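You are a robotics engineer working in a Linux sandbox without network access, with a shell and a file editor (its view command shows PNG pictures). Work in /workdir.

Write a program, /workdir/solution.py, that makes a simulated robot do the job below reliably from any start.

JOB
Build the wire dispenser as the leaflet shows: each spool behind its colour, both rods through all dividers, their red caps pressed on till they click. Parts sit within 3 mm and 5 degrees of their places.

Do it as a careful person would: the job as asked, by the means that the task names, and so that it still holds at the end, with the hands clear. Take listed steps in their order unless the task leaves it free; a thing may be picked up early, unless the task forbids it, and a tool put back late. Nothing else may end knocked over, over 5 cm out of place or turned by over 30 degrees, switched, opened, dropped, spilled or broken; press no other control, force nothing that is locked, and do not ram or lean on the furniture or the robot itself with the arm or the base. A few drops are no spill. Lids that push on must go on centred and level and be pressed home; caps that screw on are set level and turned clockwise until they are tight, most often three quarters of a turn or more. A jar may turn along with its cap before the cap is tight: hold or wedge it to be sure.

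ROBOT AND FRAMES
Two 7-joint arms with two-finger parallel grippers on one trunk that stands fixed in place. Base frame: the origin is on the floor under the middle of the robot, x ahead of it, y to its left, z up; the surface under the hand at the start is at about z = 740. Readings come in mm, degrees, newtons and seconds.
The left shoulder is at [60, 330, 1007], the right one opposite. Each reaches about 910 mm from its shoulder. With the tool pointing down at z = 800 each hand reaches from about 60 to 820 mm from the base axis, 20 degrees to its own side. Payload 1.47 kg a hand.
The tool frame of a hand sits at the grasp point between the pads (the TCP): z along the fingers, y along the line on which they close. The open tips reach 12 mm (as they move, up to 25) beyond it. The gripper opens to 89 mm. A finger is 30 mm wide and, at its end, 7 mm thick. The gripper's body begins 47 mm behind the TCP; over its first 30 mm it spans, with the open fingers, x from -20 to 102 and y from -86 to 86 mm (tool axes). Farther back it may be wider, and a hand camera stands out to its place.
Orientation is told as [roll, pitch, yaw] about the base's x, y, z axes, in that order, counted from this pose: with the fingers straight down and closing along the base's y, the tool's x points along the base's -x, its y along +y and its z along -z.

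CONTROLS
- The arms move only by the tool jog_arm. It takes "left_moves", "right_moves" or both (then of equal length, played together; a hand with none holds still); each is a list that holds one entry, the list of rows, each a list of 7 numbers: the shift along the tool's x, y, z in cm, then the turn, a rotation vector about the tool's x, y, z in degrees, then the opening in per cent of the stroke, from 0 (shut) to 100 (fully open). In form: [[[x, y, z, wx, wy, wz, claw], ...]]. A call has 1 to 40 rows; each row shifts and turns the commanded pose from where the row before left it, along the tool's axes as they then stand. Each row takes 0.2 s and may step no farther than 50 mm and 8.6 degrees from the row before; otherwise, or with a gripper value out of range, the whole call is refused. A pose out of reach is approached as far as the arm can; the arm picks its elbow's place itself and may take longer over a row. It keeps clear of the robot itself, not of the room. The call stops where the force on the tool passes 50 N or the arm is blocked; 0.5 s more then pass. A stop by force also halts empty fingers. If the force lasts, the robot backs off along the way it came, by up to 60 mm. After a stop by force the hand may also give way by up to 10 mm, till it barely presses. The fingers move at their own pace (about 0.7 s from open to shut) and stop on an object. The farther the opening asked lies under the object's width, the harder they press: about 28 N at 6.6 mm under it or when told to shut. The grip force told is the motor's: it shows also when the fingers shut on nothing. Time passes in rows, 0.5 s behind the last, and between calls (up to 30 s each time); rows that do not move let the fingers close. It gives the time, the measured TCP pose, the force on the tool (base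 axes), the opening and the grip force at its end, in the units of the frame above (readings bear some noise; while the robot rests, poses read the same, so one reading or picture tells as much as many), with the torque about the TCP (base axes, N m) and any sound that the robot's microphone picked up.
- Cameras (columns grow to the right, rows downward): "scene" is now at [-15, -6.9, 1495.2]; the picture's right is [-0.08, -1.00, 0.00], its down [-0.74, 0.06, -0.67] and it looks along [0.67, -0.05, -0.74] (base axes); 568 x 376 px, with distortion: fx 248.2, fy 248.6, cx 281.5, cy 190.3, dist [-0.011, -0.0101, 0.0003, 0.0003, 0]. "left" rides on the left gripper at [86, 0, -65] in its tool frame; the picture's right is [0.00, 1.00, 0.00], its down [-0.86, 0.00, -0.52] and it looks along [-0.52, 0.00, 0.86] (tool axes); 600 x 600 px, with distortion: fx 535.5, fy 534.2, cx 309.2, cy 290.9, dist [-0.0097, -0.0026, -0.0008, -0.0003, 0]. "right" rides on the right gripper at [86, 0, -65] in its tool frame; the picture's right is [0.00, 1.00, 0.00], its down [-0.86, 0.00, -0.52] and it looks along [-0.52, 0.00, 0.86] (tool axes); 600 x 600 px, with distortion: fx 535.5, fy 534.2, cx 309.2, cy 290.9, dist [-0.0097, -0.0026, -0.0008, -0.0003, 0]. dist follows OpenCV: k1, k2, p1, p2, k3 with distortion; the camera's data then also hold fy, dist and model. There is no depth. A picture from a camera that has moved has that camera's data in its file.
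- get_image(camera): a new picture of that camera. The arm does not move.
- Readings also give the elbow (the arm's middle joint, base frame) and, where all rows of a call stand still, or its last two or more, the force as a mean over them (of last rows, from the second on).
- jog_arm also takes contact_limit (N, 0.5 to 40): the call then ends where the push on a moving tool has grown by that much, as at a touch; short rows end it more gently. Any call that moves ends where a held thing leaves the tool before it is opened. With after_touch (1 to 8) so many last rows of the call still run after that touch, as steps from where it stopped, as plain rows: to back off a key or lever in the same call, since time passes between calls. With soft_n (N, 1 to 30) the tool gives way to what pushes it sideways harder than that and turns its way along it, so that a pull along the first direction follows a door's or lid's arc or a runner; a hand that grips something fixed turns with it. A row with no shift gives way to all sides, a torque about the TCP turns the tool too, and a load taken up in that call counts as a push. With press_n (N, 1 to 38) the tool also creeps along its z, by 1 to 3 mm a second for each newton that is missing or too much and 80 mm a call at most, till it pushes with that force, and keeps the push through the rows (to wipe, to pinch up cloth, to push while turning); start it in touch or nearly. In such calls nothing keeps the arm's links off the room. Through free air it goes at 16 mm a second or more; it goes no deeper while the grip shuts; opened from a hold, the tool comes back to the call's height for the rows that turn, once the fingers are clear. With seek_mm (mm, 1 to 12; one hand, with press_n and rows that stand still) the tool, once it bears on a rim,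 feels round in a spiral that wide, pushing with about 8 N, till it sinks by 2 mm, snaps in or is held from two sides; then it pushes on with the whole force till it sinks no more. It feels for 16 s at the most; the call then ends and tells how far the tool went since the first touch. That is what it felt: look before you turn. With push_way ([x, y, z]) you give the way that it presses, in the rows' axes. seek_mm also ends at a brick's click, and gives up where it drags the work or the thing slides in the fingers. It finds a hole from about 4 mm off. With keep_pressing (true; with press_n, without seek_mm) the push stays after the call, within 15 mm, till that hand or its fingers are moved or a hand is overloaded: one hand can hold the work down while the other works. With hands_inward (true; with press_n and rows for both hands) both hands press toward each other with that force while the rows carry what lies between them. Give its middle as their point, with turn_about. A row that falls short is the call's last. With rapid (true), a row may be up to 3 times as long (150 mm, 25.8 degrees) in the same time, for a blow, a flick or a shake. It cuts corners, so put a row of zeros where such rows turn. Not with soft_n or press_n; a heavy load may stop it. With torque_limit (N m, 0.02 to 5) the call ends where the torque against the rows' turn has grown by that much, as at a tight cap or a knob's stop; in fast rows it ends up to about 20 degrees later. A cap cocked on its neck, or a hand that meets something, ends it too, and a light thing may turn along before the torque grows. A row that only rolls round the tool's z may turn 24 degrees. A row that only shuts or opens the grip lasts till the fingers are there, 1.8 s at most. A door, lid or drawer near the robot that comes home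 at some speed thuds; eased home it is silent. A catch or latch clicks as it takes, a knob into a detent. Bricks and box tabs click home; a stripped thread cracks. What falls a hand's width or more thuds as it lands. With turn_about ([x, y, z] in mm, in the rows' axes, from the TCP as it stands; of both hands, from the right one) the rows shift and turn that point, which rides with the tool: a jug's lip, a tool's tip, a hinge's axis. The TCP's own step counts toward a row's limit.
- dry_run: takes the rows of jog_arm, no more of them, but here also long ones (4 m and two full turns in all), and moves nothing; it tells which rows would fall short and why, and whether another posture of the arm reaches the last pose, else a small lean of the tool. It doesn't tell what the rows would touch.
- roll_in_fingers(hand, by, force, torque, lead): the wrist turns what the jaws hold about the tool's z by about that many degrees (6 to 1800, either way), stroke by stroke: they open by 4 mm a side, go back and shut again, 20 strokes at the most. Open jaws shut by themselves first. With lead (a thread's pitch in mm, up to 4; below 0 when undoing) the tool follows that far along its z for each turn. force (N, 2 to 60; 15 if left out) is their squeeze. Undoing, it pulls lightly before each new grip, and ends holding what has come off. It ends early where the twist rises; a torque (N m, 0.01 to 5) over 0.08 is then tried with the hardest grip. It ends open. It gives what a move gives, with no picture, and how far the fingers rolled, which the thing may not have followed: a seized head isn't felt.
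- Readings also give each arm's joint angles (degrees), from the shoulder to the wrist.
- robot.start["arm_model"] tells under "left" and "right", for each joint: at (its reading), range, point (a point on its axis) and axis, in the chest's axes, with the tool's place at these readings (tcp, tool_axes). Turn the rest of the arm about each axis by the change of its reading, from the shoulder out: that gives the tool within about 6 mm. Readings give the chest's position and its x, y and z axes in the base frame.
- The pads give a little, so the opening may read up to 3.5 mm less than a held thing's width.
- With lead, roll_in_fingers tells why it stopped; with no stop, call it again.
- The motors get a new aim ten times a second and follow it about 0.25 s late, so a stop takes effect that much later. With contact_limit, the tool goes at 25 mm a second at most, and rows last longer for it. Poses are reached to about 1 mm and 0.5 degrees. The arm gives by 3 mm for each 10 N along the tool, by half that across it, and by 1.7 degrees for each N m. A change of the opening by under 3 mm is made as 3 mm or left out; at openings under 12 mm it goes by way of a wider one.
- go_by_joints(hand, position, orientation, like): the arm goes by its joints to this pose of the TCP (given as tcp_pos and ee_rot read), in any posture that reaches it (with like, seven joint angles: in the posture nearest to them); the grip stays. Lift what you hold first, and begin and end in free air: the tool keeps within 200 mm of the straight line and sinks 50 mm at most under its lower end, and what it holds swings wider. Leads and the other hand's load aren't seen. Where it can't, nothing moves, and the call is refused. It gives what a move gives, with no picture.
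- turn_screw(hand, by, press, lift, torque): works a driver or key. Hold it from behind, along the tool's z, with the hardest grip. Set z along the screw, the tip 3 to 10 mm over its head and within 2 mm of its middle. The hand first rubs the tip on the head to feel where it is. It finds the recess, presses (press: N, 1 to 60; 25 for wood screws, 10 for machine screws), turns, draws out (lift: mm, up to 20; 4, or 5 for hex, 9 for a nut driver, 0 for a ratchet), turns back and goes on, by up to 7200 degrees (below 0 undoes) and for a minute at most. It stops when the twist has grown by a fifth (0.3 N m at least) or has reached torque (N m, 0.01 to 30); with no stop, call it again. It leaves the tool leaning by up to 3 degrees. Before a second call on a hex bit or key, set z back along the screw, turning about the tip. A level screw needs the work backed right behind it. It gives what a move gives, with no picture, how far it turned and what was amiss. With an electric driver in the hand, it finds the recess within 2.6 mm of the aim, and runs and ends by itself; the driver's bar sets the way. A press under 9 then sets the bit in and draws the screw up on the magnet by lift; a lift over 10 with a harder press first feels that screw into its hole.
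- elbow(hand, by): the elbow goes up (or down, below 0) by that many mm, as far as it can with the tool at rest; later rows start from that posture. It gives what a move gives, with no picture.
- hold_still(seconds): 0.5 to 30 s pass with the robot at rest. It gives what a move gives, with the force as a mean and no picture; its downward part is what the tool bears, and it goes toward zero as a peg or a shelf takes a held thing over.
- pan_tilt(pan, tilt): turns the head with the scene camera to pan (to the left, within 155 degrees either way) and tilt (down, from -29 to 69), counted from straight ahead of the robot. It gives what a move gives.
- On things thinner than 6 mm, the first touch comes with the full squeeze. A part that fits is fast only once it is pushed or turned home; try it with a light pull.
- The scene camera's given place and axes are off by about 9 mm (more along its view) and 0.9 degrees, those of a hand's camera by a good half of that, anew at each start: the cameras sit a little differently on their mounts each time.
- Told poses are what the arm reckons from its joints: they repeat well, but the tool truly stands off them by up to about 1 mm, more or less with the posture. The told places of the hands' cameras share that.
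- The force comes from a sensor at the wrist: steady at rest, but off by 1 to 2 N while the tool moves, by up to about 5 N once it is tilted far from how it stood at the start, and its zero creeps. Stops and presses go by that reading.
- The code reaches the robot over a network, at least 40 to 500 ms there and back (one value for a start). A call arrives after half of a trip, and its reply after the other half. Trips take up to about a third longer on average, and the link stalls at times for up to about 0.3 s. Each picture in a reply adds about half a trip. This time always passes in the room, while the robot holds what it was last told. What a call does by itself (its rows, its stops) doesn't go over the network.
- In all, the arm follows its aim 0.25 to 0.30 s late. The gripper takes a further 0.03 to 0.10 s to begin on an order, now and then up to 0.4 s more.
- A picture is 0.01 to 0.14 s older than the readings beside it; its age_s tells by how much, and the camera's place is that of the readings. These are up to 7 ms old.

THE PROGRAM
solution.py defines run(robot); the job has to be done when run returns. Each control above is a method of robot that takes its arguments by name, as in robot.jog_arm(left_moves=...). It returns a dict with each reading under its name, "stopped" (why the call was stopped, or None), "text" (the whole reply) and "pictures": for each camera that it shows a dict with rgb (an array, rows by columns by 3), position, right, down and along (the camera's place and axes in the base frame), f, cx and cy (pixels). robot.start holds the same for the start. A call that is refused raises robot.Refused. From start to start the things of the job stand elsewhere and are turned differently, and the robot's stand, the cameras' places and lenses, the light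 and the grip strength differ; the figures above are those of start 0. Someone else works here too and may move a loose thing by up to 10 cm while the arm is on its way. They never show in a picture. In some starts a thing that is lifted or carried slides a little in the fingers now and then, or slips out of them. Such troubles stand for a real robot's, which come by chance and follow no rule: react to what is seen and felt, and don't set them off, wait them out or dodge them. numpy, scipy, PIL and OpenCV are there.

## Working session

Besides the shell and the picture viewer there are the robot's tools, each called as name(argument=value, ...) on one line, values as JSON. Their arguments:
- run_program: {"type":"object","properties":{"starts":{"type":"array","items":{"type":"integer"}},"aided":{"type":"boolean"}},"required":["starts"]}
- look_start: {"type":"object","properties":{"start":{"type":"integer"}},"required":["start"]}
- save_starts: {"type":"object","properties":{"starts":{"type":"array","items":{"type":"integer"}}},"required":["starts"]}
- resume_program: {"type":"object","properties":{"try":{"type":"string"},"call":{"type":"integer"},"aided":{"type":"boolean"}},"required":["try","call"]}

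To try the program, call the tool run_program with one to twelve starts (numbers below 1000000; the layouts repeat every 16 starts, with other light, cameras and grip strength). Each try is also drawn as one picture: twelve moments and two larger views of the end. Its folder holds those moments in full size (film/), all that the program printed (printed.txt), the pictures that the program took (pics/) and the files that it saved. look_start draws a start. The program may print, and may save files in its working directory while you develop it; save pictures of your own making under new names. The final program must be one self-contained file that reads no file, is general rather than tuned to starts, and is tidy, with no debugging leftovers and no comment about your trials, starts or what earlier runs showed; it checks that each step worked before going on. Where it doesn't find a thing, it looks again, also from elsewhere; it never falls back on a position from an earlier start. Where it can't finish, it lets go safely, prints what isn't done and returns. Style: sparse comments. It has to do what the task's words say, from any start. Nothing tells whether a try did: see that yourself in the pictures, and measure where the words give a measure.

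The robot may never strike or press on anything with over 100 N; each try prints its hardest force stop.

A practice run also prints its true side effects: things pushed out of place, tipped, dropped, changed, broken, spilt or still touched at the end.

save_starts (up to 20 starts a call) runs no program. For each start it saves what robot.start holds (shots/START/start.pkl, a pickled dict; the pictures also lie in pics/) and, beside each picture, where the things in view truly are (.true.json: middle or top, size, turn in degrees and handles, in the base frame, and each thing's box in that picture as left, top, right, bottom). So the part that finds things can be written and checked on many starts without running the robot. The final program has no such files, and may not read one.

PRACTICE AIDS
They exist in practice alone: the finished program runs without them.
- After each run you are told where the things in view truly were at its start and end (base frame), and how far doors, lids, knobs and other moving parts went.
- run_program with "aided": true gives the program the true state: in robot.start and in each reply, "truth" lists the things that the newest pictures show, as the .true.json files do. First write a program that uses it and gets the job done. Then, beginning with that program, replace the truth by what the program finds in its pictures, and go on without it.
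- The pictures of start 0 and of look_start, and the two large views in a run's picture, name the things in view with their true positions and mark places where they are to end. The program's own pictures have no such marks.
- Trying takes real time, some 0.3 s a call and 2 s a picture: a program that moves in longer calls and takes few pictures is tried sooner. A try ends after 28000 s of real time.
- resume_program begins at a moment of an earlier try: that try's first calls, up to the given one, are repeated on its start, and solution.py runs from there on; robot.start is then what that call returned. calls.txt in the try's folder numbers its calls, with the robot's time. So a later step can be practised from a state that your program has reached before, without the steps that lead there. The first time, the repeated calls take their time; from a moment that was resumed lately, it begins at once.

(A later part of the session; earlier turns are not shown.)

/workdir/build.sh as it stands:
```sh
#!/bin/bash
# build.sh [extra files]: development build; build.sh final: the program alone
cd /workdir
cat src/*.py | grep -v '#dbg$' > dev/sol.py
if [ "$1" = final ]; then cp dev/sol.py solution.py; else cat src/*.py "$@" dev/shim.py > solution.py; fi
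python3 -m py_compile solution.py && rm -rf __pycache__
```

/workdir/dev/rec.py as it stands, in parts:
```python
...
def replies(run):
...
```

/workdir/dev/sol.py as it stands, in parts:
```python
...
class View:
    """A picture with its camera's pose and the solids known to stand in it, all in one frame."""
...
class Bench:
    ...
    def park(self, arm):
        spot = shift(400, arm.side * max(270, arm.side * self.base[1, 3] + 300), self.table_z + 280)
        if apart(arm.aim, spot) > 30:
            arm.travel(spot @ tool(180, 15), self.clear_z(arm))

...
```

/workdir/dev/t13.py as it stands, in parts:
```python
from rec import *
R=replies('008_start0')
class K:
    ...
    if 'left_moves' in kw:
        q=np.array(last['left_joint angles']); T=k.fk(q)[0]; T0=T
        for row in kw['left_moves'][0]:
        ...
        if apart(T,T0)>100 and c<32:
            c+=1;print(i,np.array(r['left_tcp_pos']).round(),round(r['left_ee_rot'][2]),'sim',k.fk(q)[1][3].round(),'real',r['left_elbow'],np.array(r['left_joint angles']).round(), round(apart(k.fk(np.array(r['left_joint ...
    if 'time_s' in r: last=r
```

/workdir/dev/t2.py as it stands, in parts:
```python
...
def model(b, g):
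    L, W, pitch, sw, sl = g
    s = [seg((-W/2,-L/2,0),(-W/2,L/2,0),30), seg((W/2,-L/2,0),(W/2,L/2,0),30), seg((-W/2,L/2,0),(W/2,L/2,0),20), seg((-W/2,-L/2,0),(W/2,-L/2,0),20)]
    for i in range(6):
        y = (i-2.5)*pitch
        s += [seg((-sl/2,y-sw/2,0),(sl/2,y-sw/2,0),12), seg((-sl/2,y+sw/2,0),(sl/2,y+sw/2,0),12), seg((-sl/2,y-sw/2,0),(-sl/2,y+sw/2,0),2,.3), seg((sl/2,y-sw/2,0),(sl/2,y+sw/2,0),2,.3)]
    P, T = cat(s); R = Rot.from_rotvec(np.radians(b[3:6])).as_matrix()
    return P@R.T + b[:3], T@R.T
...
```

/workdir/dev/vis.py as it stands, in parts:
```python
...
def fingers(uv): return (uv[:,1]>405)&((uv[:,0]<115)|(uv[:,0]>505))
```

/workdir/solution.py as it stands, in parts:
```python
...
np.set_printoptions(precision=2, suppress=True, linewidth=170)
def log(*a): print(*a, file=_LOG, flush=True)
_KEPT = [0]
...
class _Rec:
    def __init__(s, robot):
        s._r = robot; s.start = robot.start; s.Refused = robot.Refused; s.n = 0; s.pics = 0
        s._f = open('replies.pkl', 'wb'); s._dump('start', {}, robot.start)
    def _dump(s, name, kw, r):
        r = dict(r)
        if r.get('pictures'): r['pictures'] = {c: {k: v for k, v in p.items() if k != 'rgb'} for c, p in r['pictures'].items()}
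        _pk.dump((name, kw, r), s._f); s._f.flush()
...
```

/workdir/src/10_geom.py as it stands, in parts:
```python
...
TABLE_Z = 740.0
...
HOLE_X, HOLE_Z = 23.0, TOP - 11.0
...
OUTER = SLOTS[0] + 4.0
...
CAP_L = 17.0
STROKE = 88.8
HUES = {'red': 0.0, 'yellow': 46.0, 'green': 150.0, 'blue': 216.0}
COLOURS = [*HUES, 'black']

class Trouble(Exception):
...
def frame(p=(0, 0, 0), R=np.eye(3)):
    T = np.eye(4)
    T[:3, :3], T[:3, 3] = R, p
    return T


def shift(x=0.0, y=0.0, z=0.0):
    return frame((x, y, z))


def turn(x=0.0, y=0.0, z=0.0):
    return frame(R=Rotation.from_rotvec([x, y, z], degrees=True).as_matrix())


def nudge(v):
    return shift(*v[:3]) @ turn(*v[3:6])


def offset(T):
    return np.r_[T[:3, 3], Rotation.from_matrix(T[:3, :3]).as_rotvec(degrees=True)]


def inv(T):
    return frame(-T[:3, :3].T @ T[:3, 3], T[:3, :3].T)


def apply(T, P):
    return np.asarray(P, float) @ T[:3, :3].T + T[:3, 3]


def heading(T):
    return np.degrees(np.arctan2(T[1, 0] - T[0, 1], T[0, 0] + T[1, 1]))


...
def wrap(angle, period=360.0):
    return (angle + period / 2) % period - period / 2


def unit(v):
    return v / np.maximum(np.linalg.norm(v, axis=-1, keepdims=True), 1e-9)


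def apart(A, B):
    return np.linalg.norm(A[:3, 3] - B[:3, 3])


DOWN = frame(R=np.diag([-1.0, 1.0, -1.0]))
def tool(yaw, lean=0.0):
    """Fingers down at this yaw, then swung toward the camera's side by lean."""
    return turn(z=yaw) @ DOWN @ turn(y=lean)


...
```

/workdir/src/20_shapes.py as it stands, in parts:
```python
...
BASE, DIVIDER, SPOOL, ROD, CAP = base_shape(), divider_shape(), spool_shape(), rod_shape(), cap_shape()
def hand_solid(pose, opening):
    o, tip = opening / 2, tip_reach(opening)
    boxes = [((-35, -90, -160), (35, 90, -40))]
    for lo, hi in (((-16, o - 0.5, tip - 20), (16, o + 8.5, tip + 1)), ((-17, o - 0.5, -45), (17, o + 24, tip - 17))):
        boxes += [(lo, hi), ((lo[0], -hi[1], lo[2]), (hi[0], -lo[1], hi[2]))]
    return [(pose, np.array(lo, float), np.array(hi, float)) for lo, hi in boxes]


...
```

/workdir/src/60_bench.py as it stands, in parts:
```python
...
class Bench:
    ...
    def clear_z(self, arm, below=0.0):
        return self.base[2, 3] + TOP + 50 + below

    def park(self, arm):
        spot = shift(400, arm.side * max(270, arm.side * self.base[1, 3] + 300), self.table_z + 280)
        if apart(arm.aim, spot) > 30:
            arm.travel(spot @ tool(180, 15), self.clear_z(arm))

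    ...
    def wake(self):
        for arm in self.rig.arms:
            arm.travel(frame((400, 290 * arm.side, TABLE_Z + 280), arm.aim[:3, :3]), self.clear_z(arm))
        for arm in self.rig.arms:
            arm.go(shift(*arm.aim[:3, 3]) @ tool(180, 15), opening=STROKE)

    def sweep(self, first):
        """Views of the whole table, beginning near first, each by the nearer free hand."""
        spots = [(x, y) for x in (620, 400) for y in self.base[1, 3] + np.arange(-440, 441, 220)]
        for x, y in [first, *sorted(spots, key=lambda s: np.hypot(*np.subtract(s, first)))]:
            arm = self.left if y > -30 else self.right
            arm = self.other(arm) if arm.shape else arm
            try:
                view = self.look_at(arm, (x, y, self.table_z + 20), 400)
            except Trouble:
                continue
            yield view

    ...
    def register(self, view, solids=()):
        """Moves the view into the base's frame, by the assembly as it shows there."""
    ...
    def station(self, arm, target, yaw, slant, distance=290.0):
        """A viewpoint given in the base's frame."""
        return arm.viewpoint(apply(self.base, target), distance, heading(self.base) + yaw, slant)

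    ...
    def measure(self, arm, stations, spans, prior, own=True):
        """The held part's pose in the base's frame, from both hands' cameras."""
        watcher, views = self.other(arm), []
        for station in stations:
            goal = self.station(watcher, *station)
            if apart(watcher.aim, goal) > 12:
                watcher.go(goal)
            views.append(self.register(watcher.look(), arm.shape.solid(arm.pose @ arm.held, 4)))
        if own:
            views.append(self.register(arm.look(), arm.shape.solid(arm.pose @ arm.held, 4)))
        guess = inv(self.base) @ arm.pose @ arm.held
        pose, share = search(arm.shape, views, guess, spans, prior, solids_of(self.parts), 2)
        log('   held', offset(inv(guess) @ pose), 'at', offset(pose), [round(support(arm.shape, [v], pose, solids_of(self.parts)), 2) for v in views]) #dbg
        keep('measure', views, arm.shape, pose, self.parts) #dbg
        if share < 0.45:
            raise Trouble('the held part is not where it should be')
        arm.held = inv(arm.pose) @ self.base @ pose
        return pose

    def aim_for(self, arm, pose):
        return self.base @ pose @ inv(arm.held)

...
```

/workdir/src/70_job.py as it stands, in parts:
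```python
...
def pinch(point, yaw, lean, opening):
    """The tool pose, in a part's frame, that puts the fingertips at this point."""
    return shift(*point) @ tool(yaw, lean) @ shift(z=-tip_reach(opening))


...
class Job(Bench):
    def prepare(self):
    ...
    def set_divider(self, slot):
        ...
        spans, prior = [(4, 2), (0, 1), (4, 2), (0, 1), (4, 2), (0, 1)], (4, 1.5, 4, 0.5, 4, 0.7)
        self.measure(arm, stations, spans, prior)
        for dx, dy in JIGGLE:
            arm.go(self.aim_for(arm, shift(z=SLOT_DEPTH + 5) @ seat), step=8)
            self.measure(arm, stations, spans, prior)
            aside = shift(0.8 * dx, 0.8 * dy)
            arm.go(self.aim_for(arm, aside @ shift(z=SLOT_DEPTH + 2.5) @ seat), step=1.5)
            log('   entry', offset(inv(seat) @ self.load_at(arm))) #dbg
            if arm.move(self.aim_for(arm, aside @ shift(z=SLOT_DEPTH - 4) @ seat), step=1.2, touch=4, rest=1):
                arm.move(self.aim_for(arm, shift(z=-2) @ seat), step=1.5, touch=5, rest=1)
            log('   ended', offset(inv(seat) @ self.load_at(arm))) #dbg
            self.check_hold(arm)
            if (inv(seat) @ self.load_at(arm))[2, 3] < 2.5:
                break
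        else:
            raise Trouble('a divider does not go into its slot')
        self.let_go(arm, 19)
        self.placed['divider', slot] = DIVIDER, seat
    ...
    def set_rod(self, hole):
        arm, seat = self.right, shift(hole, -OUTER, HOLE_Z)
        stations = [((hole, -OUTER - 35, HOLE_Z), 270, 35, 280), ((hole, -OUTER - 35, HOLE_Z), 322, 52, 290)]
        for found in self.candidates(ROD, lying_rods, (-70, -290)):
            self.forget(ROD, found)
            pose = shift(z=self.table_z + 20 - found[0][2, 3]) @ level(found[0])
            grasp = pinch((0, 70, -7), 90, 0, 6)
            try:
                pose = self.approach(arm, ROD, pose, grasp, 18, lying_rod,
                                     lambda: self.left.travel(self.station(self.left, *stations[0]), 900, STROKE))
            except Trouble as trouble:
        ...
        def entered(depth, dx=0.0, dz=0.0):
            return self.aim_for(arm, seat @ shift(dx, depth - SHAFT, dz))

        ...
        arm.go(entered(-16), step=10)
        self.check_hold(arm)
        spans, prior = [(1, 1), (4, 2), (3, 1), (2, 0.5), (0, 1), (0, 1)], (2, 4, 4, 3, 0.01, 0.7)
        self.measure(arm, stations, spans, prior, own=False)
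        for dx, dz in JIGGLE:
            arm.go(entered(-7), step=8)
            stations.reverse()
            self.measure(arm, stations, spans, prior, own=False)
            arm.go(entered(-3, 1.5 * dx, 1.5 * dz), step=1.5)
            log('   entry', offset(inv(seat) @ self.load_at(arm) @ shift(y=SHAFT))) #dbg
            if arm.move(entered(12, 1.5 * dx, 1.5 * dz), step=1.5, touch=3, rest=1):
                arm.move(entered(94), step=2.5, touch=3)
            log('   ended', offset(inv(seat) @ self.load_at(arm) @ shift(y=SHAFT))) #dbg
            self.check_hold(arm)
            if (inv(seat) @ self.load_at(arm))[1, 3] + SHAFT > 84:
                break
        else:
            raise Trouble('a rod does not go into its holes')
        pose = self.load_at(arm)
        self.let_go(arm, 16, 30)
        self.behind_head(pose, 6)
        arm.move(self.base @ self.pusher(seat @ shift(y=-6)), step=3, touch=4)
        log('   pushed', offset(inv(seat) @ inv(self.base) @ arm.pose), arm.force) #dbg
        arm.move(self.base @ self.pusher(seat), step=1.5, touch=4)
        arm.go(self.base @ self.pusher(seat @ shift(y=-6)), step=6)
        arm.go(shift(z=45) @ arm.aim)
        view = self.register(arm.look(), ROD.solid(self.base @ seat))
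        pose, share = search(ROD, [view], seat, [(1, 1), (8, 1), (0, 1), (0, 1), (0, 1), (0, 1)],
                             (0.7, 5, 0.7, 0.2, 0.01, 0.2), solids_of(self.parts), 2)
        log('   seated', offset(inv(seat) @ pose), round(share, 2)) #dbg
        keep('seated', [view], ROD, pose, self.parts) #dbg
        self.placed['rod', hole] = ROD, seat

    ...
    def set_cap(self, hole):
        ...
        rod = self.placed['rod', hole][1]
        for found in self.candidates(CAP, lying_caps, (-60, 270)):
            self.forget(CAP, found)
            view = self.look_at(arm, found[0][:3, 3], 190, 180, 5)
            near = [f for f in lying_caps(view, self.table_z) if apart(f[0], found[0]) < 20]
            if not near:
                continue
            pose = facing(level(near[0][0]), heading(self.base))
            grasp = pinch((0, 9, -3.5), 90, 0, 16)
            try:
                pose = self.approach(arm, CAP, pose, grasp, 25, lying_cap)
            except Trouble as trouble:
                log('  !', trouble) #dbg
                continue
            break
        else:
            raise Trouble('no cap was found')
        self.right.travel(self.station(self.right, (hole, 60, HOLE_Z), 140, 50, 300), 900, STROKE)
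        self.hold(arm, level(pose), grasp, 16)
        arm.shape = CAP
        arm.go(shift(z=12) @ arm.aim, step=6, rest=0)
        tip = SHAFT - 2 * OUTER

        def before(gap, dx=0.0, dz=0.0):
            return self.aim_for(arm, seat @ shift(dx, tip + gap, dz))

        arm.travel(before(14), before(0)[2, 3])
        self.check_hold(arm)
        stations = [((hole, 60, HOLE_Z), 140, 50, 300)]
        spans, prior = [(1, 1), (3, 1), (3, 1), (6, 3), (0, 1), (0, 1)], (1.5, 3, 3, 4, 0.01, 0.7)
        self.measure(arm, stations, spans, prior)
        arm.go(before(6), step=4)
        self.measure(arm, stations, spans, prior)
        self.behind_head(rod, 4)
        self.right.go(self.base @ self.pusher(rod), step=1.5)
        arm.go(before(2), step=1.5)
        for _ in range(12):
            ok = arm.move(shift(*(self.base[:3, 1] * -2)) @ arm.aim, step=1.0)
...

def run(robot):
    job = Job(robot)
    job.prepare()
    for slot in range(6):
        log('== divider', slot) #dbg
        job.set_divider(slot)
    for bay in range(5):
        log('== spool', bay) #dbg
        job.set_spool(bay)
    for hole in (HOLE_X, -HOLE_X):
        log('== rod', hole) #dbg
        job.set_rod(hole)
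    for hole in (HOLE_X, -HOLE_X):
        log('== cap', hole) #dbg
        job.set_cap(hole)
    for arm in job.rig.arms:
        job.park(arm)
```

View /workdir/pics/m1.png

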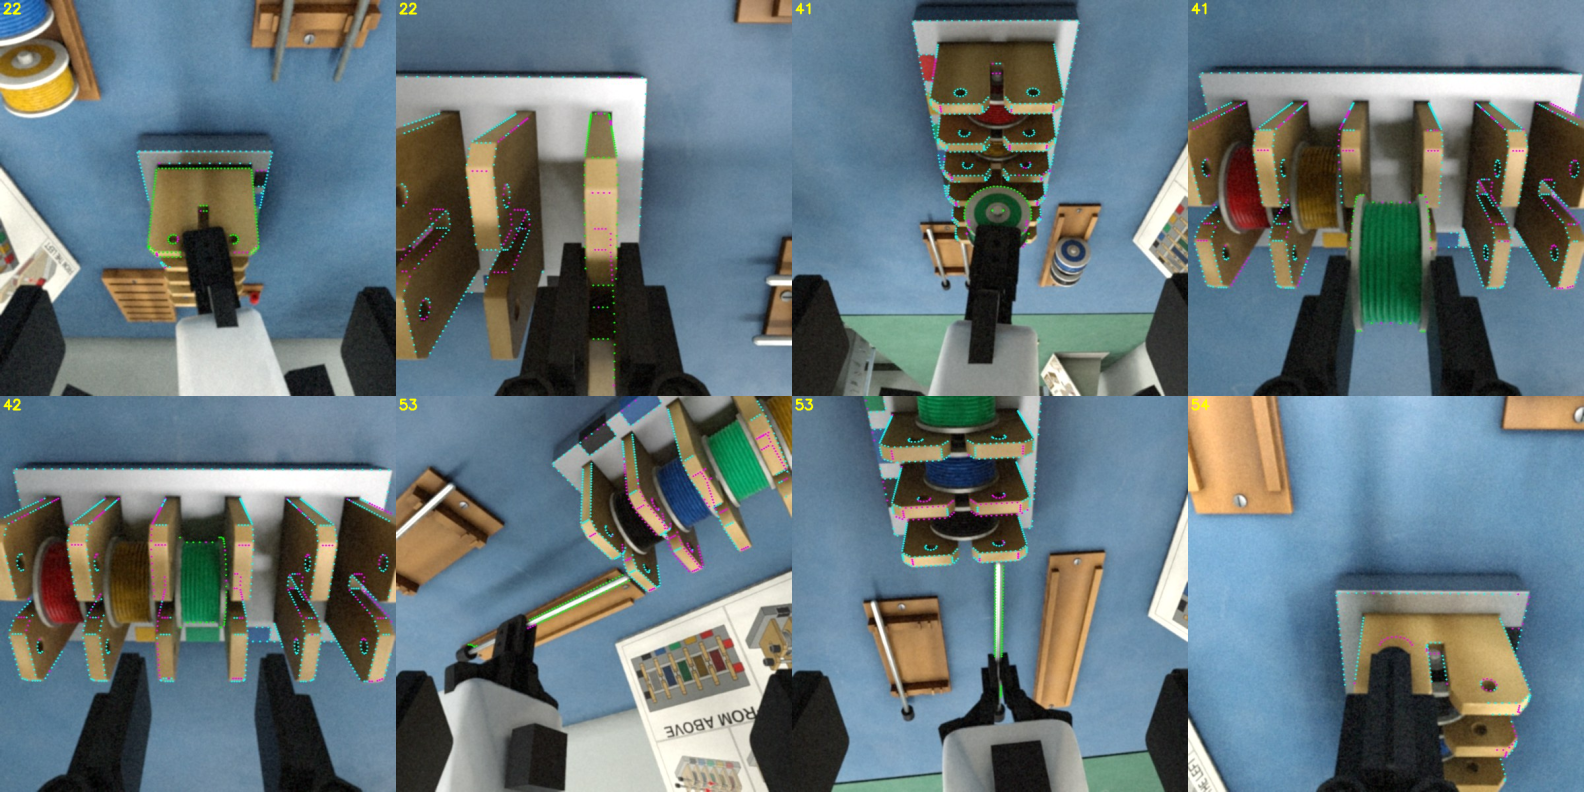

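```bash
cd /workdir && cat > src/50_arm.py <<'E'


# ---------------------------------------------------------------- arms

class Chain:
    """An arm's kinematics. The robot follows a path with the least joint motion, and so does this."""

    def __init__(self, model, chest):
        self.zero, self.range = np.array(model['at']), np.array(model['range'])
        self.points, self.axes = apply(chest, model['point']), unit(np.array(model['axis'])) @ chest[:3, :3].T
        self.home = chest @ frame(model['tcp'], np.array(model['tool_axes']).T)

    def forward(self, joints):
        turns = Rotation.from_rotvec(self.axes * (joints - self.zero)[:, None], degrees=True).as_matrix()
        T, points, axes = np.eye(4), [], []
        for point, axis, R in zip(self.points, self.axes, turns):
            points.append(apply(T, point))
            axes.append(T[:3, :3] @ axis)
            T = T @ frame(point - R @ point, R)
        pose = T @ self.home
        jacobian = np.vstack([np.radians(np.cross(axes, pose[:3, 3] - points)).T, np.transpose(axes)])
        return pose, points[3], jacobian

    def toward(self, joints, goal):
        for _ in range(3):
            pose, _, jacobian = self.forward(joints)
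            error = np.r_[goal[:3, 3] - pose[:3, 3], offset(goal @ inv(pose))[3:]]
            joints = joints + np.clip(np.linalg.pinv(jacobian) @ error, -25, 25)
        return joints

    def swivels(self, joints, count=9):
        """Other postures with the same tool pose, nearest first."""
        pose, _, jacobian = self.forward(joints)
        spare = np.linalg.svd(jacobian)[2][-1]
        ends = [(joints, spare), (joints, -spare)]
        for _ in range(count):
            for i, (joints, way) in enumerate(ends):
                joints = self.toward(joints + 14 * way, pose)
                spare = np.linalg.svd(self.forward(joints)[2])[2][-1]
                ends[i] = joints, spare * np.sign(spare @ way)
                yield joints


class Arm:
    def __init__(self, rig, name):
        self.rig, self.name = rig, name
        self.side = 1 if name == 'left' else -1
        self.chain = Chain(rig.last['arm_model'][name], frame(rig.last['chest position'], np.transpose(rig.last['chest axes'])))
        self.claw = 0.0 if self.read('grip_force') > 10 else min(self.opening, STROKE)
        self.mount, self.gains = np.eye(4), np.ones(3)
        self.shape = self.held = self.width = None
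        self.take_aim(self.pose)

    def read(self, what):
        return self.rig.last[f'{self.name}_{what}']

    @property
    def pose(self):
        R = Rotation.from_euler('xyz', self.read('ee_rot'), degrees=True).as_matrix()
        return frame(self.read('tcp_pos'), R) @ DOWN

    @property
    def joints(self):
        return np.array(self.read('joint angles'), float)

    @property
    def opening(self):
        return self.read('opening')

    @property
    def force(self):
        return np.array(self.read('ft_force'), float)

    def take_aim(self, pose):
        # The yaw is kept unwrapped, on the side of the wrist's end stop where the wrist now is.
        guess = self.side * 180 + self.joints[6]
        self.aim, self.yaw = pose, guess + wrap(heading(pose @ DOWN) - guess)

    def reaches(self, pose, slack=0.0):
        axis = pose[:3, 2]
        way = pose[:3, 3] - 247 * axis - self.chain.points[0]
        wrist = way - 76 * unit(way - axis * (way @ axis))
        return np.linalg.norm(wrist) < 636 - slack

    def path(self, goals, step):
        """Poses along straight legs through the goals, and the yaw at the end."""
        poses, yaw0 = [self.aim], self.yaw
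        for goal in goals:
            start, yaw1 = poses[-1], yaw0 + wrap(heading(goal @ DOWN) - yaw0)
            if abs(yaw1 - yaw0) > 30:
                yaw1 = 180 * self.side + wrap(yaw1 - 180)
            tilt0, tilt1 = (offset(turn(z=-yaw) @ T @ DOWN)[3:] for yaw, T in ((yaw0, start), (yaw1, goal)))
            angle = np.hypot(yaw1 - yaw0, np.linalg.norm(tilt1 - tilt0))
            count = int(max(apart(start, goal) / step, angle / 7.5)) + 1
            poses += [shift(*(start[:3, 3] * (1 - t) + goal[:3, 3] * t)) @ turn(z=yaw0 * (1 - t) + yaw1 * t)
                      @ turn(*(tilt0 * (1 - t) + tilt1 * t)) @ DOWN for t in np.arange(1, count + 1) / count]
            yaw0 = yaw1
        return poses, yaw0

    def rows(self, path):
        moves = [offset(inv(a) @ b) for a, b in zip(path, path[1:])]
        return [[*map(float, m[:3] / 10), *map(float, m[3:]), float(self.claw / STROKE * 100)] for m in moves]

    def move(self, *goals, opening=None, step=42.0, touch=None, rest=2):
        """Straight legs through the goals. Returns whether the hand got there without a stop."""
        if opening is not None:
            self.claw = opening
        path, self.yaw = self.path(goals, step)
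        path += path[-1:] * rest
        rows, limit = self.rows(path), {'contact_limit': touch} if touch else {}
        for first in range(0, len(rows), 40):
            reply = self.rig.call('jog_arm', **{f'{self.name}_moves': [rows[first:first + 40]]}, **limit)
            if reply['stopped'] or 'out of reach' in reply['text']:
                self.resume(path[first:first + 41], "row's line" in (reply['stopped'] or ''))
                return False
        self.aim = path[-1]
        if np.linalg.norm(self.force) < 3.5:
            if apart(self.aim, self.pose) > 3:
                log('  SHORT', offset(inv(self.aim) @ self.pose)) #dbg
                self.take_aim(self.pose)
                return False
            self.aim = self.aim @ nudge(0.25 * bool(rest) * offset(inv(self.aim) @ self.pose))
        return True

    def resume(self, path, on_line):
        here = self.pose
        nearest = min(range(1, len(path)), key=lambda i: apart(path[i], here) + apart(path[i - 1], here)
                      - apart(path[i], path[i - 1]) + np.linalg.norm(offset(inv(path[i]) @ here)[3:]))
        a, b = path[nearest - 1], path[nearest]
        if on_line and apart(a, b) > 0.01:
            way = unit(b[:3, 3] - a[:3, 3])
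            here = frame(a[:3, 3] + way * (way @ (here[:3, 3] - a[:3, 3])), b[:3, :3])
        self.take_aim(here)

    def go(self, *goals, **options):
        if not self.move(*goals, **options):
            raise Trouble(f'the {self.name} hand did not get where it was sent')

    def grip(self, opening):
        self.move(opening=opening, rest=3)

    def strain(self, joints, path):
        """How far the elbow would stray, or a joint near its stop, along this path; below 0 is fine."""
        worst = -np.inf
        for pose in path:
            joints = self.chain.toward(joints, pose)
            elbow = self.chain.forward(joints)[1]
            room = np.minimum(joints - self.chain.range[:, 0], self.chain.range[:, 1] - joints)
            worst = max(worst, self.side * elbow[1] - ELBOW_OUT[self.name], 120 - self.side * elbow[1],
                        1070 - elbow[2], 4 * (8 - room.min()))
        return worst

    def mind_elbow(self, *goals):
        """Swings the elbow first, if the way to these goals would carry it somewhere awkward."""
        path = self.path(goals, 42)[0][1:]
        best, like = self.strain(self.joints, path), None
        if best <= 0:
            return
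        before = best #dbg
        for joints in self.chain.swivels(self.joints):
            strain = self.strain(joints, path)
            if strain < best - 4:
                best, like = strain, joints
            if best < -15:
                break
        log('  elbow', self.name, round(before), '->', round(best), like) #dbg
        if like is not None:
            angles = Rotation.from_matrix((self.aim @ DOWN)[:3, :3]).as_euler('xyz', degrees=True)
            try:
                self.rig.call('go_by_joints', hand=self.name, position=self.aim[:3, 3].tolist(),
                              orientation=angles.tolist(), like=like.tolist())
            except self.rig.robot.Refused as e:
                log('  refused', e) #dbg
                self.rig.call('elbow', hand=self.name, by=150)
            self.take_aim(self.pose)

    def travel(self, goal, clear_z, opening=None):
        """Up to clear_z, across, and down to the goal."""
        up, over = self.aim.copy(), goal.copy()
        up[2, 3], over[2, 3] = max(up[2, 3], clear_z), max(over[2, 3], clear_z)
        if apart(up, self.aim) > 1:
            self.go(up, rest=0)
        goals = [over, goal] if apart(over, goal) > 1 else [goal]
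        self.mind_elbow(*goals)
        self.go(*goals, opening=opening)

    def look(self):
        picture = self.rig.robot.get_image(camera=self.name)['pictures'][self.name]
        solids = [s for arm in self.rig.arms for s in hand_solid(arm.pose, arm.opening)]
        return View(picture, self.mount, self.gains, solids)

    def viewpoint(self, target, distance, yaw=180.0, slant=0.0, roll=0.0):
        """A tool pose whose camera looks at target; slant 0 is straight down, more looks past the fingers."""
        eye = np.array([86.0, 0, -65]) + distance * np.array([-0.517, 0, 0.856])
        way = unit((np.asarray(target) - self.chain.points[0]) * (1, 1, 0))
        for swing in range(0, 45, 4):
            R = turn(*(swing * np.cross(way, (0, 0, 1)))) @ turn(z=yaw) @ turn(x=roll) @ tool(0, 31 - slant)
            pose = shift(*(np.asarray(target) - R[:3, :3] @ eye)) @ R
            if self.reaches(pose, 10):
                return pose
        raise Trouble(f'the {self.name} hand cannot reach a place to look from')


class Rig:
    def __init__(self, robot):
        self.robot, self.last, self.clicks = robot, robot.start, 0
        self.arms = [Arm(self, 'left'), Arm(self, 'right')]

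    def call(self, name, **arguments):
        self.last = getattr(self.robot, name)(**arguments)
        self.clicks += 'click' in self.last['text'].lower()
        return self.last
E
python3 - <<'E'
p='/workdir/src/10_geom.py'; s=open(p).read()
s=s.replace("STROKE = 88.8\n","STROKE = 88.8\nELBOW_OUT = {'left': 350.0, 'right': 500.0}\n")
open(p,'w').write(s)
p='/workdir/src/60_bench.py'; s=open(p).read()
s=s.replace("""        for arm in self.rig.arms:
            arm.travel(frame((400, 290 * arm.side, TABLE_Z + 280), arm.aim[:3, :3]), self.clear_z(arm))
        for arm in self.rig.arms:
            arm.go(shift(*arm.aim[:3, 3]) @ tool(180, 15), opening=STROKE)
""","""        for arm in self.rig.arms:
            arm.travel(frame((460, 260 * arm.side, TABLE_Z + 280), arm.aim[:3, :3]), self.clear_z(arm))
        for arm in self.rig.arms:
            arm.travel(shift(*arm.aim[:3, 3]) @ tool(180, 15), 0, STROKE)
""")
s=s.replace("spot = shift(400, arm.side * max(270, arm.side * self.base[1, 3] + 300), self.table_z + 280)","spot = shift(460, arm.side * np.clip(arm.side * self.base[1, 3] + 320, 260, 440), self.table_z + 280)")
s=s.replace("np.arange(-440, 441, 220)","np.arange(-330, 331, 220)")
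s=s.replace("                watcher.go(goal)\n","                watcher.travel(goal, 0)\n")
open(p,'w').write(s)
p='/workdir/src/70_job.py'; s=open(p).read()
s=s.replace("step=1.2, touch=4, rest=1):\n                arm.move(self.aim_for(arm, shift(z=-2) @ seat), step=1.5, touch=5, rest=1)","step=1.2, touch=9, rest=1):\n                arm.move(self.aim_for(arm, shift(z=-2) @ seat), step=1.5, touch=6, rest=1)")
s=s.replace("""            arm.go(entered(-3, 1.5""","""            self.left.travel(self.station(self.left, (hole, 0, HOLE_Z), 270, 45), 0)
            arm.go(entered(-3, 1.5""")
s=s.replace("270, 35, 280), ((hole","270, 45, 300), ((hole")
s=s.replace("""        arm.go(shift(z=45) @ arm.aim)
        view = self.register(arm.look(), ROD""","""        arm.go(shift(z=45) @ arm.aim, step=15)
        arm.grip(STROKE)
        view = self.register(arm.look(), ROD""")
s=s.replace("grasp = pinch((0, 9, -3.5), 90, 0, 16)","grasp = pinch((0, 9, -3.5), 270, 0, 16)")
s=s.replace("        self.right.travel(self.station(self.right, (hole, 60, HOLE_Z), 140, 50, 300), 900, STROKE)\n","        stations = [((hole, OUTER, HOLE_Z), 90, 45, 300)]\n        self.right.travel(self.station(self.right, *stations[0]), 900, STROKE)\n")
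s=s.replace("        stations = [((hole, 60, HOLE_Z), 140, 50, 300)]\n","")
open(p,'w').write(s)
E
./build.sh; cd dev; python3 - <<'E'
from rec import *
R=replies('008_start0')
print([k for k in R[0][2].keys()])
for n,k,r in R[::25]:
    if 'time_s' in r: print(round(r['left_ee_rot'][2]),r['left_joint angles'][6],'|',round(r['right_ee_rot'][2]),r['right_joint angles'][6])
E
```

```text
['stopped', 'text', 'time_s', 'left_tcp_pos', 'left_ee_rot', 'left_ft_force', 'left_torque', 'left_opening', 'left_grip_force', 'left_joint angles', 'left_elbow', 'right_tcp_pos', 'right_ee_rot', 'right_ft_force', 'right_torque', 'right_opening', 'right_grip_force', 'right_joint angles', 'right_elbow', 'chest position', 'chest axes', 'head pan, tilt', 'pictures', 'arm_model']
0 -140.9 | 0 -147.4
115 -4.2 | 180 24.4
180 59.3 | 90 80.4
-180 61.7 | 90 76.5
-180 63.8 | 90 72.1
-180 63.7 | 90 67.6
-180 22.5 | 90 62.7
-179 63.2 | 90 92.0
-180 62.9 | 90 92.0
-90 99.5 | 180 61.2
-90 104.8 | 180 57.8
180 -6.9 | -180 54.5
-91 107.6 | 90 86.4
180 44.4 | 180 44.1
```

```bash
cd /workdir && sed -i 's/guess = self.side \* 180 + self.joints\[6\]/guess = self.side * (180 + self.joints[6])/' src/50_arm.py && python3 - <<'E'
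p='/workdir/src/70_job.py'; s=open(p).read()
i=s.index("def run(robot):")
s=s[:i]+'''def run(robot):
    job = Job(robot)
    if not restore(job): #dbg
        job.prepare()
    steps = ([(job.set_divider, 'divider', slot) for slot in range(6)] + [(job.set_spool, 'spool', bay) for bay in range(5)]
             + [(job.set_rod, 'rod', x) for x in (HOLE_X, -HOLE_X)] + [(job.set_cap, 'cap', x) for x in (HOLE_X, -HOLE_X)])
    for step, kind, where in steps:
        if (kind, where) not in job.placed:
            snapshot(job, kind, where) #dbg
            step(where)
    for arm in job.rig.arms:
        job.park(arm)
'''
open(p,'w').write(s)
p='/workdir/dev/shim.py'; s=open(p).read()
s=s.replace("def log(*a): print(*a, file=_LOG, flush=True)","""def log(*a): print(' '.join(str(x) for x in a).replace('np.float64', ''), file=_LOG, flush=True)
_SH = dict(BASE=BASE, DIVIDER=DIVIDER, SPOOL=SPOOL, ROD=ROD, CAP=CAP); _NM = {v: k for k, v in _SH.items()}
_STATE = globals().get('_STATE')
def snapshot(job, *tag):
    n = job.rig.robot.n; log('==', *tag, 'call', n)
    st = dict(n=n, model=job.rig.robot.start['arm_model'], job={k: v for k, v in vars(job).items() if k not in ('rig', 'left', 'right', 'placed', 'sighted')},
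              placed={k: (_NM[s], p) for k, (s, p) in job.placed.items()},
              arms=[{k: (_NM.get(v) if k == 'shape' else v) for k, v in vars(a).items() if k not in ('rig', 'chain')} for a in job.rig.arms], last={k: v for k, v in job.rig.last.items() if k != 'pictures'})
    _pk.dump(st, open(f'state_{n}.pkl', 'wb'))
def restore(job):
    if not _STATE: return False
    vars(job).update(_STATE['job']); job.placed = {k: (_SH[s], p) for k, (s, p) in _STATE['placed'].items()}
    for a, d in zip(job.rig.arms, _STATE['arms']): vars(a).update(d); a.shape = _SH.get(a.shape)
    return True""")
s=s.replace("s._f = open('replies.pkl', 'wb'); s._dump('start', {}, robot.start)","""
        if _STATE: s.start = dict(_STATE['last'], arm_model=_STATE['model']); s.n = _STATE['n']
        s._f = open('replies.pkl', 'wb'); s._dump('start', {}, s.start)""")
open(p,'w').write(s)
E
cat > resume.sh <<'E'
#!/bin/bash
# resume.sh run call [extra files]: development build that starts from a saved state
cd /workdir; r=$1; n=$2; shift; shift
python3 -c "print('import pickle as _p\n_STATE = _p.loads(%r)' % open('runs/$r/state_$n.pkl','rb').read())" > /tmp/state.py
./build.sh "$@" /tmp/state.py
E
chmod +x resume.sh; ./build.sh; head -3 runs/008_start0/calls.txt | cut -c1-200; wc -l runs/008_start0/calls.txt; grep '#' runs/008_start0/log.txt | tail -1 | cut -c1-30
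```

```text
1 2.3 s jog_arm
2 4.6 s jog_arm
3 10.8 s jog_arm
448 runs/008_start0/calls.txt
  #448 pic 137 right
```

run_program(starts=[11,3,4,7])

```text
start 11: the program crashed; ended at 758 s after 398 calls; force stops 0; side effects: disp rod is still touched; disp cap is still touched; picture: runs/009_start11/film.png
truly, at the start (base frame, mm): plywood divider middle [698.0, 273.0, 787.0], turned -90.0 degrees; plywood divider middle [698.0, 236.0, 787.0], turned -90.0 degrees; plywood divider middle [698.0, 199.0, 787.0], turned -90.0 degrees; plywood divider middle [698.0, 162.0, 787.0], turned -90.0 degrees; plywood divider middle [698.0, 125.0, 787.0], turned -90.0 degrees; plywood divider middle [698.0, 88.0, 787.0], turned -90.0 degrees; red spool middle [699.0, -460.0, 771.0], turned -180.0 degrees; yellow spool middle [699.0, -310.0, 771.0], turned -180.0 degrees; green spool middle [699.0, -510.0, 771.0], turned -180.0 degrees; blue spool middle [699.0, -360.0, 771.0], turned -180.0 degrees; black spool middle [699.0, -410.0, 771.0], turned -180.0 degrees; locking rod middle [497.0, -405.0, 761.0], turned 0.0 degrees; locking rod middle [539.0, -405.0, 761.0], turned -180.0 degrees; rod cap middle [503.0, 150.0, 758.0], turned -173.0 degrees; rod cap middle [547.0, 150.0, 758.0], turned -173.0 degrees; dispenser base middle [588.0, -120.0, 751.0], turned -90.0 degrees
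truly, at the end (base frame, mm): plywood divider middle [589.0, -67.0, 789.0], turned -90.0 degrees; plywood divider middle [588.0, -206.0, 789.0], turned -90.0 degrees; plywood divider middle [588.0, -137.0, 789.0], turned -90.0 degrees; plywood divider middle [588.0, -172.0, 789.0], turned -90.0 degrees; plywood divider middle [588.0, -32.0, 789.0], turned -90.0 degrees; plywood divider middle [589.0, -102.0, 789.0], turned -90.0 degrees; red spool middle [589.0, -50.0, 792.0], turned -180.0 degrees; yellow spool middle [589.0, -84.0, 792.0], turned -180.0 degrees; green spool middle [589.0, -120.0, 792.0], turned 179.0 degrees; blue spool middle [588.0, -155.0, 792.0], turned -180.0 degrees; black spool middle [587.0, -189.0, 792.0], turned 180.0 degrees; locking rod middle [611.0, -123.0, 818.0], turned 0.0 degrees; locking rod middle [565.0, -121.0, 818.0], turned 180.0 degrees; rod cap middle [612.0, 0.0, 818.0], turned -167.0 degrees; dispenser base middle [588.0, -120.0, 751.0], turned -90.0 degrees; dispenser leaflet middle [861.0, -160.0, 873.0], turned -92.0 degrees
Traceback (most recent call last):
  File "solution.py", line 1438, in run
    try: _run(_Rec(robot))
         ~~~~^^^^^^^^^^^^^
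  File "solution.py", line 1379, in run
    step(where)
    ~~~~^^^^^^^
  File "solution.py", line 1354, in set_cap
    self.behind_head(rod, 4)
    ~~~~~~~~~~~~~~~~^^^^^^^^
  File "solution.py", line 1315, in behind_head
    self.right.go(goal, step=4, touch=4)
    ~~~~~~~~~~~~~^^^^^^^^^^^^^^^^^^^^^^^
  File "solution.py", line 853, in go
    raise Trouble(f'the {self.name} hand did not get where it was sent')
<run_path>.Trouble: the right hand did not get where it was sent

start 3: the program ran to its end; ended at 839 s after 454 calls; force stops 0; side effects: none; picture: runs/009_start3/film.png
truly, at the start (base frame, mm): plywood divider middle [748.0, 373.0, 787.0], turned -90.0 degrees; plywood divider middle [748.0, 336.0, 787.0], turned -90.0 degrees; plywood divider middle [748.0, 299.0, 787.0], turned -90.0 degrees; plywood divider middle [748.0, 262.0, 787.0], turned -90.0 degrees; plywood divider middle [748.0, 225.0, 787.0], turned -90.0 degrees; plywood divider middle [748.0, 188.0, 787.0], turned -90.0 degrees; red spool middle [749.0, -360.0, 771.0], turned -180.0 degrees; yellow spool middle [749.0, -210.0, 771.0], turned -180.0 degrees; green spool middle [749.0, -410.0, 771.0], turned -180.0 degrees; blue spool middle [749.0, -260.0, 771.0], turned -180.0 degrees; black spool middle [749.0, -310.0, 771.0], turned -180.0 degrees; locking rod middle [547.0, -305.0, 761.0], turned 0.0 degrees; locking rod middle [589.0, -305.0, 761.0], turned -180.0 degrees; rod cap middle [553.0, 250.0, 758.0], turned -173.0 degrees; rod cap middle [597.0, 250.0, 758.0], turned -173.0 degrees; dispenser base middle [638.0, -20.0, 751.0], turned -90.0 degrees
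truly, at the end (base frame, mm): plywood divider middle [639.0, -37.0, 789.0], turned -90.0 degrees; plywood divider middle [639.0, -106.0, 789.0], turned -90.0 degrees; plywood divider middle [639.0, -2.0, 789.0], turned -90.0 degrees; plywood divider middle [638.0, 67.0, 789.0], turned -90.0 degrees; plywood divider middle [639.0, 33.0, 789.0], turned -90.0 degrees; plywood divider middle [639.0, -72.0, 789.0], turned -90.0 degrees; red spool middle [638.0, 49.0, 792.0], turned 180.0 degrees; yellow spool middle [639.0, 15.0, 792.0], turned -180.0 degrees; green spool middle [639.0, -20.0, 792.0], turned -180.0 degrees; blue spool middle [639.0, -54.0, 792.0], turned 180.0 degrees; black spool middle [639.0, -89.0, 792.0], turned -180.0 degrees; locking rod middle [615.0, -20.0, 818.0], turned 0.0 degrees; locking rod middle [662.0, -22.0, 818.0], turned -180.0 degrees; rod cap middle [662.0, 84.0, 818.0], turned -180.0 degrees

start 4: the program ran to its end; ended at 786 s after 486 calls; force stops 0; side effects: none; picture: runs/009_start4/film.png
truly, at the start (base frame, mm): plywood divider middle [698.0, 423.0, 787.0], turned -90.0 degrees; plywood divider middle [698.0, 386.0, 787.0], turned -90.0 degrees; plywood divider middle [698.0, 349.0, 787.0], turned -90.0 degrees; plywood divider middle [698.0, 312.0, 787.0], turned -90.0 degrees; plywood divider middle [698.0, 275.0, 787.0], turned -90.0 degrees; plywood divider middle [698.0, 238.0, 787.0], turned -90.0 degrees; red spool middle [699.0, -310.0, 771.0], turned -180.0 degrees; yellow spool middle [699.0, -160.0, 771.0], turned -180.0 degrees; green spool middle [699.0, -360.0, 771.0], turned -180.0 degrees; blue spool middle [699.0, -210.0, 771.0], turned -180.0 degrees; black spool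 middle [699.0, -260.0, 771.0], turned -180.0 degrees; locking rod middle [497.0, -255.0, 761.0], turned 0.0 degrees; locking rod middle [539.0, -255.0, 761.0], turned -180.0 degrees; rod cap middle [503.0, 300.0, 758.0], turned -173.0 degrees; rod cap middle [547.0, 300.0, 758.0], turned -173.0 degrees; dispenser base middle [588.0, 30.0, 751.0], turned -90.0 degrees
truly, at the end (base frame, mm): plywood divider middle [588.0, -22.0, 789.0], turned -90.0 degrees; plywood divider middle [588.0, -57.0, 789.0], turned -90.0 degrees; plywood divider middle [588.0, 48.0, 789.0], turned -90.0 degrees; plywood divider middle [588.0, 117.0, 789.0], turned -90.0 degrees; plywood divider middle [588.0, 83.0, 789.0], turned -90.0 degrees; plywood divider middle [588.0, 13.0, 789.0], turned -90.0 degrees; red spool middle [589.0, 100.0, 792.0], turned 180.0 degrees; yellow spool middle [589.0, 64.0, 792.0], turned 180.0 degrees; green spool middle [589.0, 30.0, 792.0], turned 180.0 degrees; blue spool middle [589.0, -4.0, 792.0], turned -180.0 degrees; black spool middle [589.0, -39.0, 792.0], turned -180.0 degrees; locking rod middle [565.0, 30.0, 818.0], turned 0.0 degrees; locking rod middle [611.0, 28.0, 818.0], turned -180.0 degrees; rod cap middle [565.0, 135.0, 818.0], turned -180.0 degrees; rod cap middle [610.0, 133.0, 818.0], turned -180.0 degrees; dispenser base middle [588.0, 30.0, 751.0], turned -90.0 degrees

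start 7: the program crashed; ended at 267 s after 137 calls; force stops 0; side effects: none; picture: runs/009_start7/film.png
truly, at the start (base frame, mm): plywood divider middle [698.0, 373.0, 787.0], turned -90.0 degrees; plywood divider middle [698.0, 336.0, 787.0], turned -90.0 degrees; plywood divider middle [698.0, 299.0, 787.0], turned -90.0 degrees; plywood divider middle [698.0, 262.0, 787.0], turned -90.0 degrees; plywood divider middle [698.0, 225.0, 787.0], turned -90.0 degrees; plywood divider middle [698.0, 188.0, 787.0], turned -90.0 degrees; red spool middle [699.0, -360.0, 771.0], turned -180.0 degrees; yellow spool middle [699.0, -210.0, 771.0], turned -180.0 degrees; green spool middle [699.0, -410.0, 771.0], turned -180.0 degrees; blue spool middle [699.0, -260.0, 771.0], turned -180.0 degrees; black spool middle [699.0, -310.0, 771.0], turned -180.0 degrees; locking rod middle [497.0, -305.0, 761.0], turned 0.0 degrees; locking rod middle [539.0, -305.0, 761.0], turned -180.0 degrees; rod cap middle [503.0, 250.0, 758.0], turned -173.0 degrees; rod cap middle [547.0, 250.0, 758.0], turned -173.0 degrees; dispenser base middle [588.0, -20.0, 751.0], turned -90.0 degrees
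truly, at the end (base frame, mm): plywood divider middle [696.0, 373.0, 787.0], turned -90.0 degrees; plywood divider middle [698.0, 336.0, 787.0], turned -90.0 degrees; plywood divider middle [588.0, -37.0, 789.0], turned -90.0 degrees; plywood divider middle [588.0, 68.0, 789.0], turned -90.0 degrees; plywood divider middle [588.0, 33.0, 789.0], turned -90.0 degrees; plywood divider middle [588.0, -2.0, 789.0], turned -90.0 degrees; red spool middle [699.0, -360.0, 771.0], turned -180.0 degrees; yellow spool middle [699.0, -210.0, 771.0], turned -180.0 degrees; green spool middle [699.0, -410.0, 771.0], turned -180.0 degrees; blue spool middle [699.0, -260.0, 771.0], turned -180.0 degrees; black spool middle [699.0, -310.0, 771.0], turned -180.0 degrees; locking rod middle [497.0, -305.0, 761.0], turned 0.0 degrees; locking rod middle [539.0, -305.0, 761.0], turned -180.0 degrees; rod cap middle [503.0, 250.0, 758.0], turned -173.0 degrees; rod cap middle [547.0, 250.0, 758.0], turned -173.0 degrees; dispenser base middle [588.0, -20.0, 751.0], turned -90.0 degrees
Traceback (most recent call last):
  File "solution.py", line 1438, in run
    try: _run(_Rec(robot))
         ~~~~^^^^^^^^^^^^^
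  File "solution.py", line 1379, in run
    step(where)
    ~~~~^^^^^^^
  File "solution.py", line 1173, in set_divider
    arm.go(shift(z=20) @ arm.aim, step=6, rest=0)
    ~~~~~~^^^^^^^^^^^^^^^^^^^^^^^^^^^^^^^^^^^^^^^
  File "solution.py", line 853, in go
    raise Trouble(f'the {self.name} hand did not get where it was sent')
<run_path>.Trouble: the left hand did not get where it was sent
```

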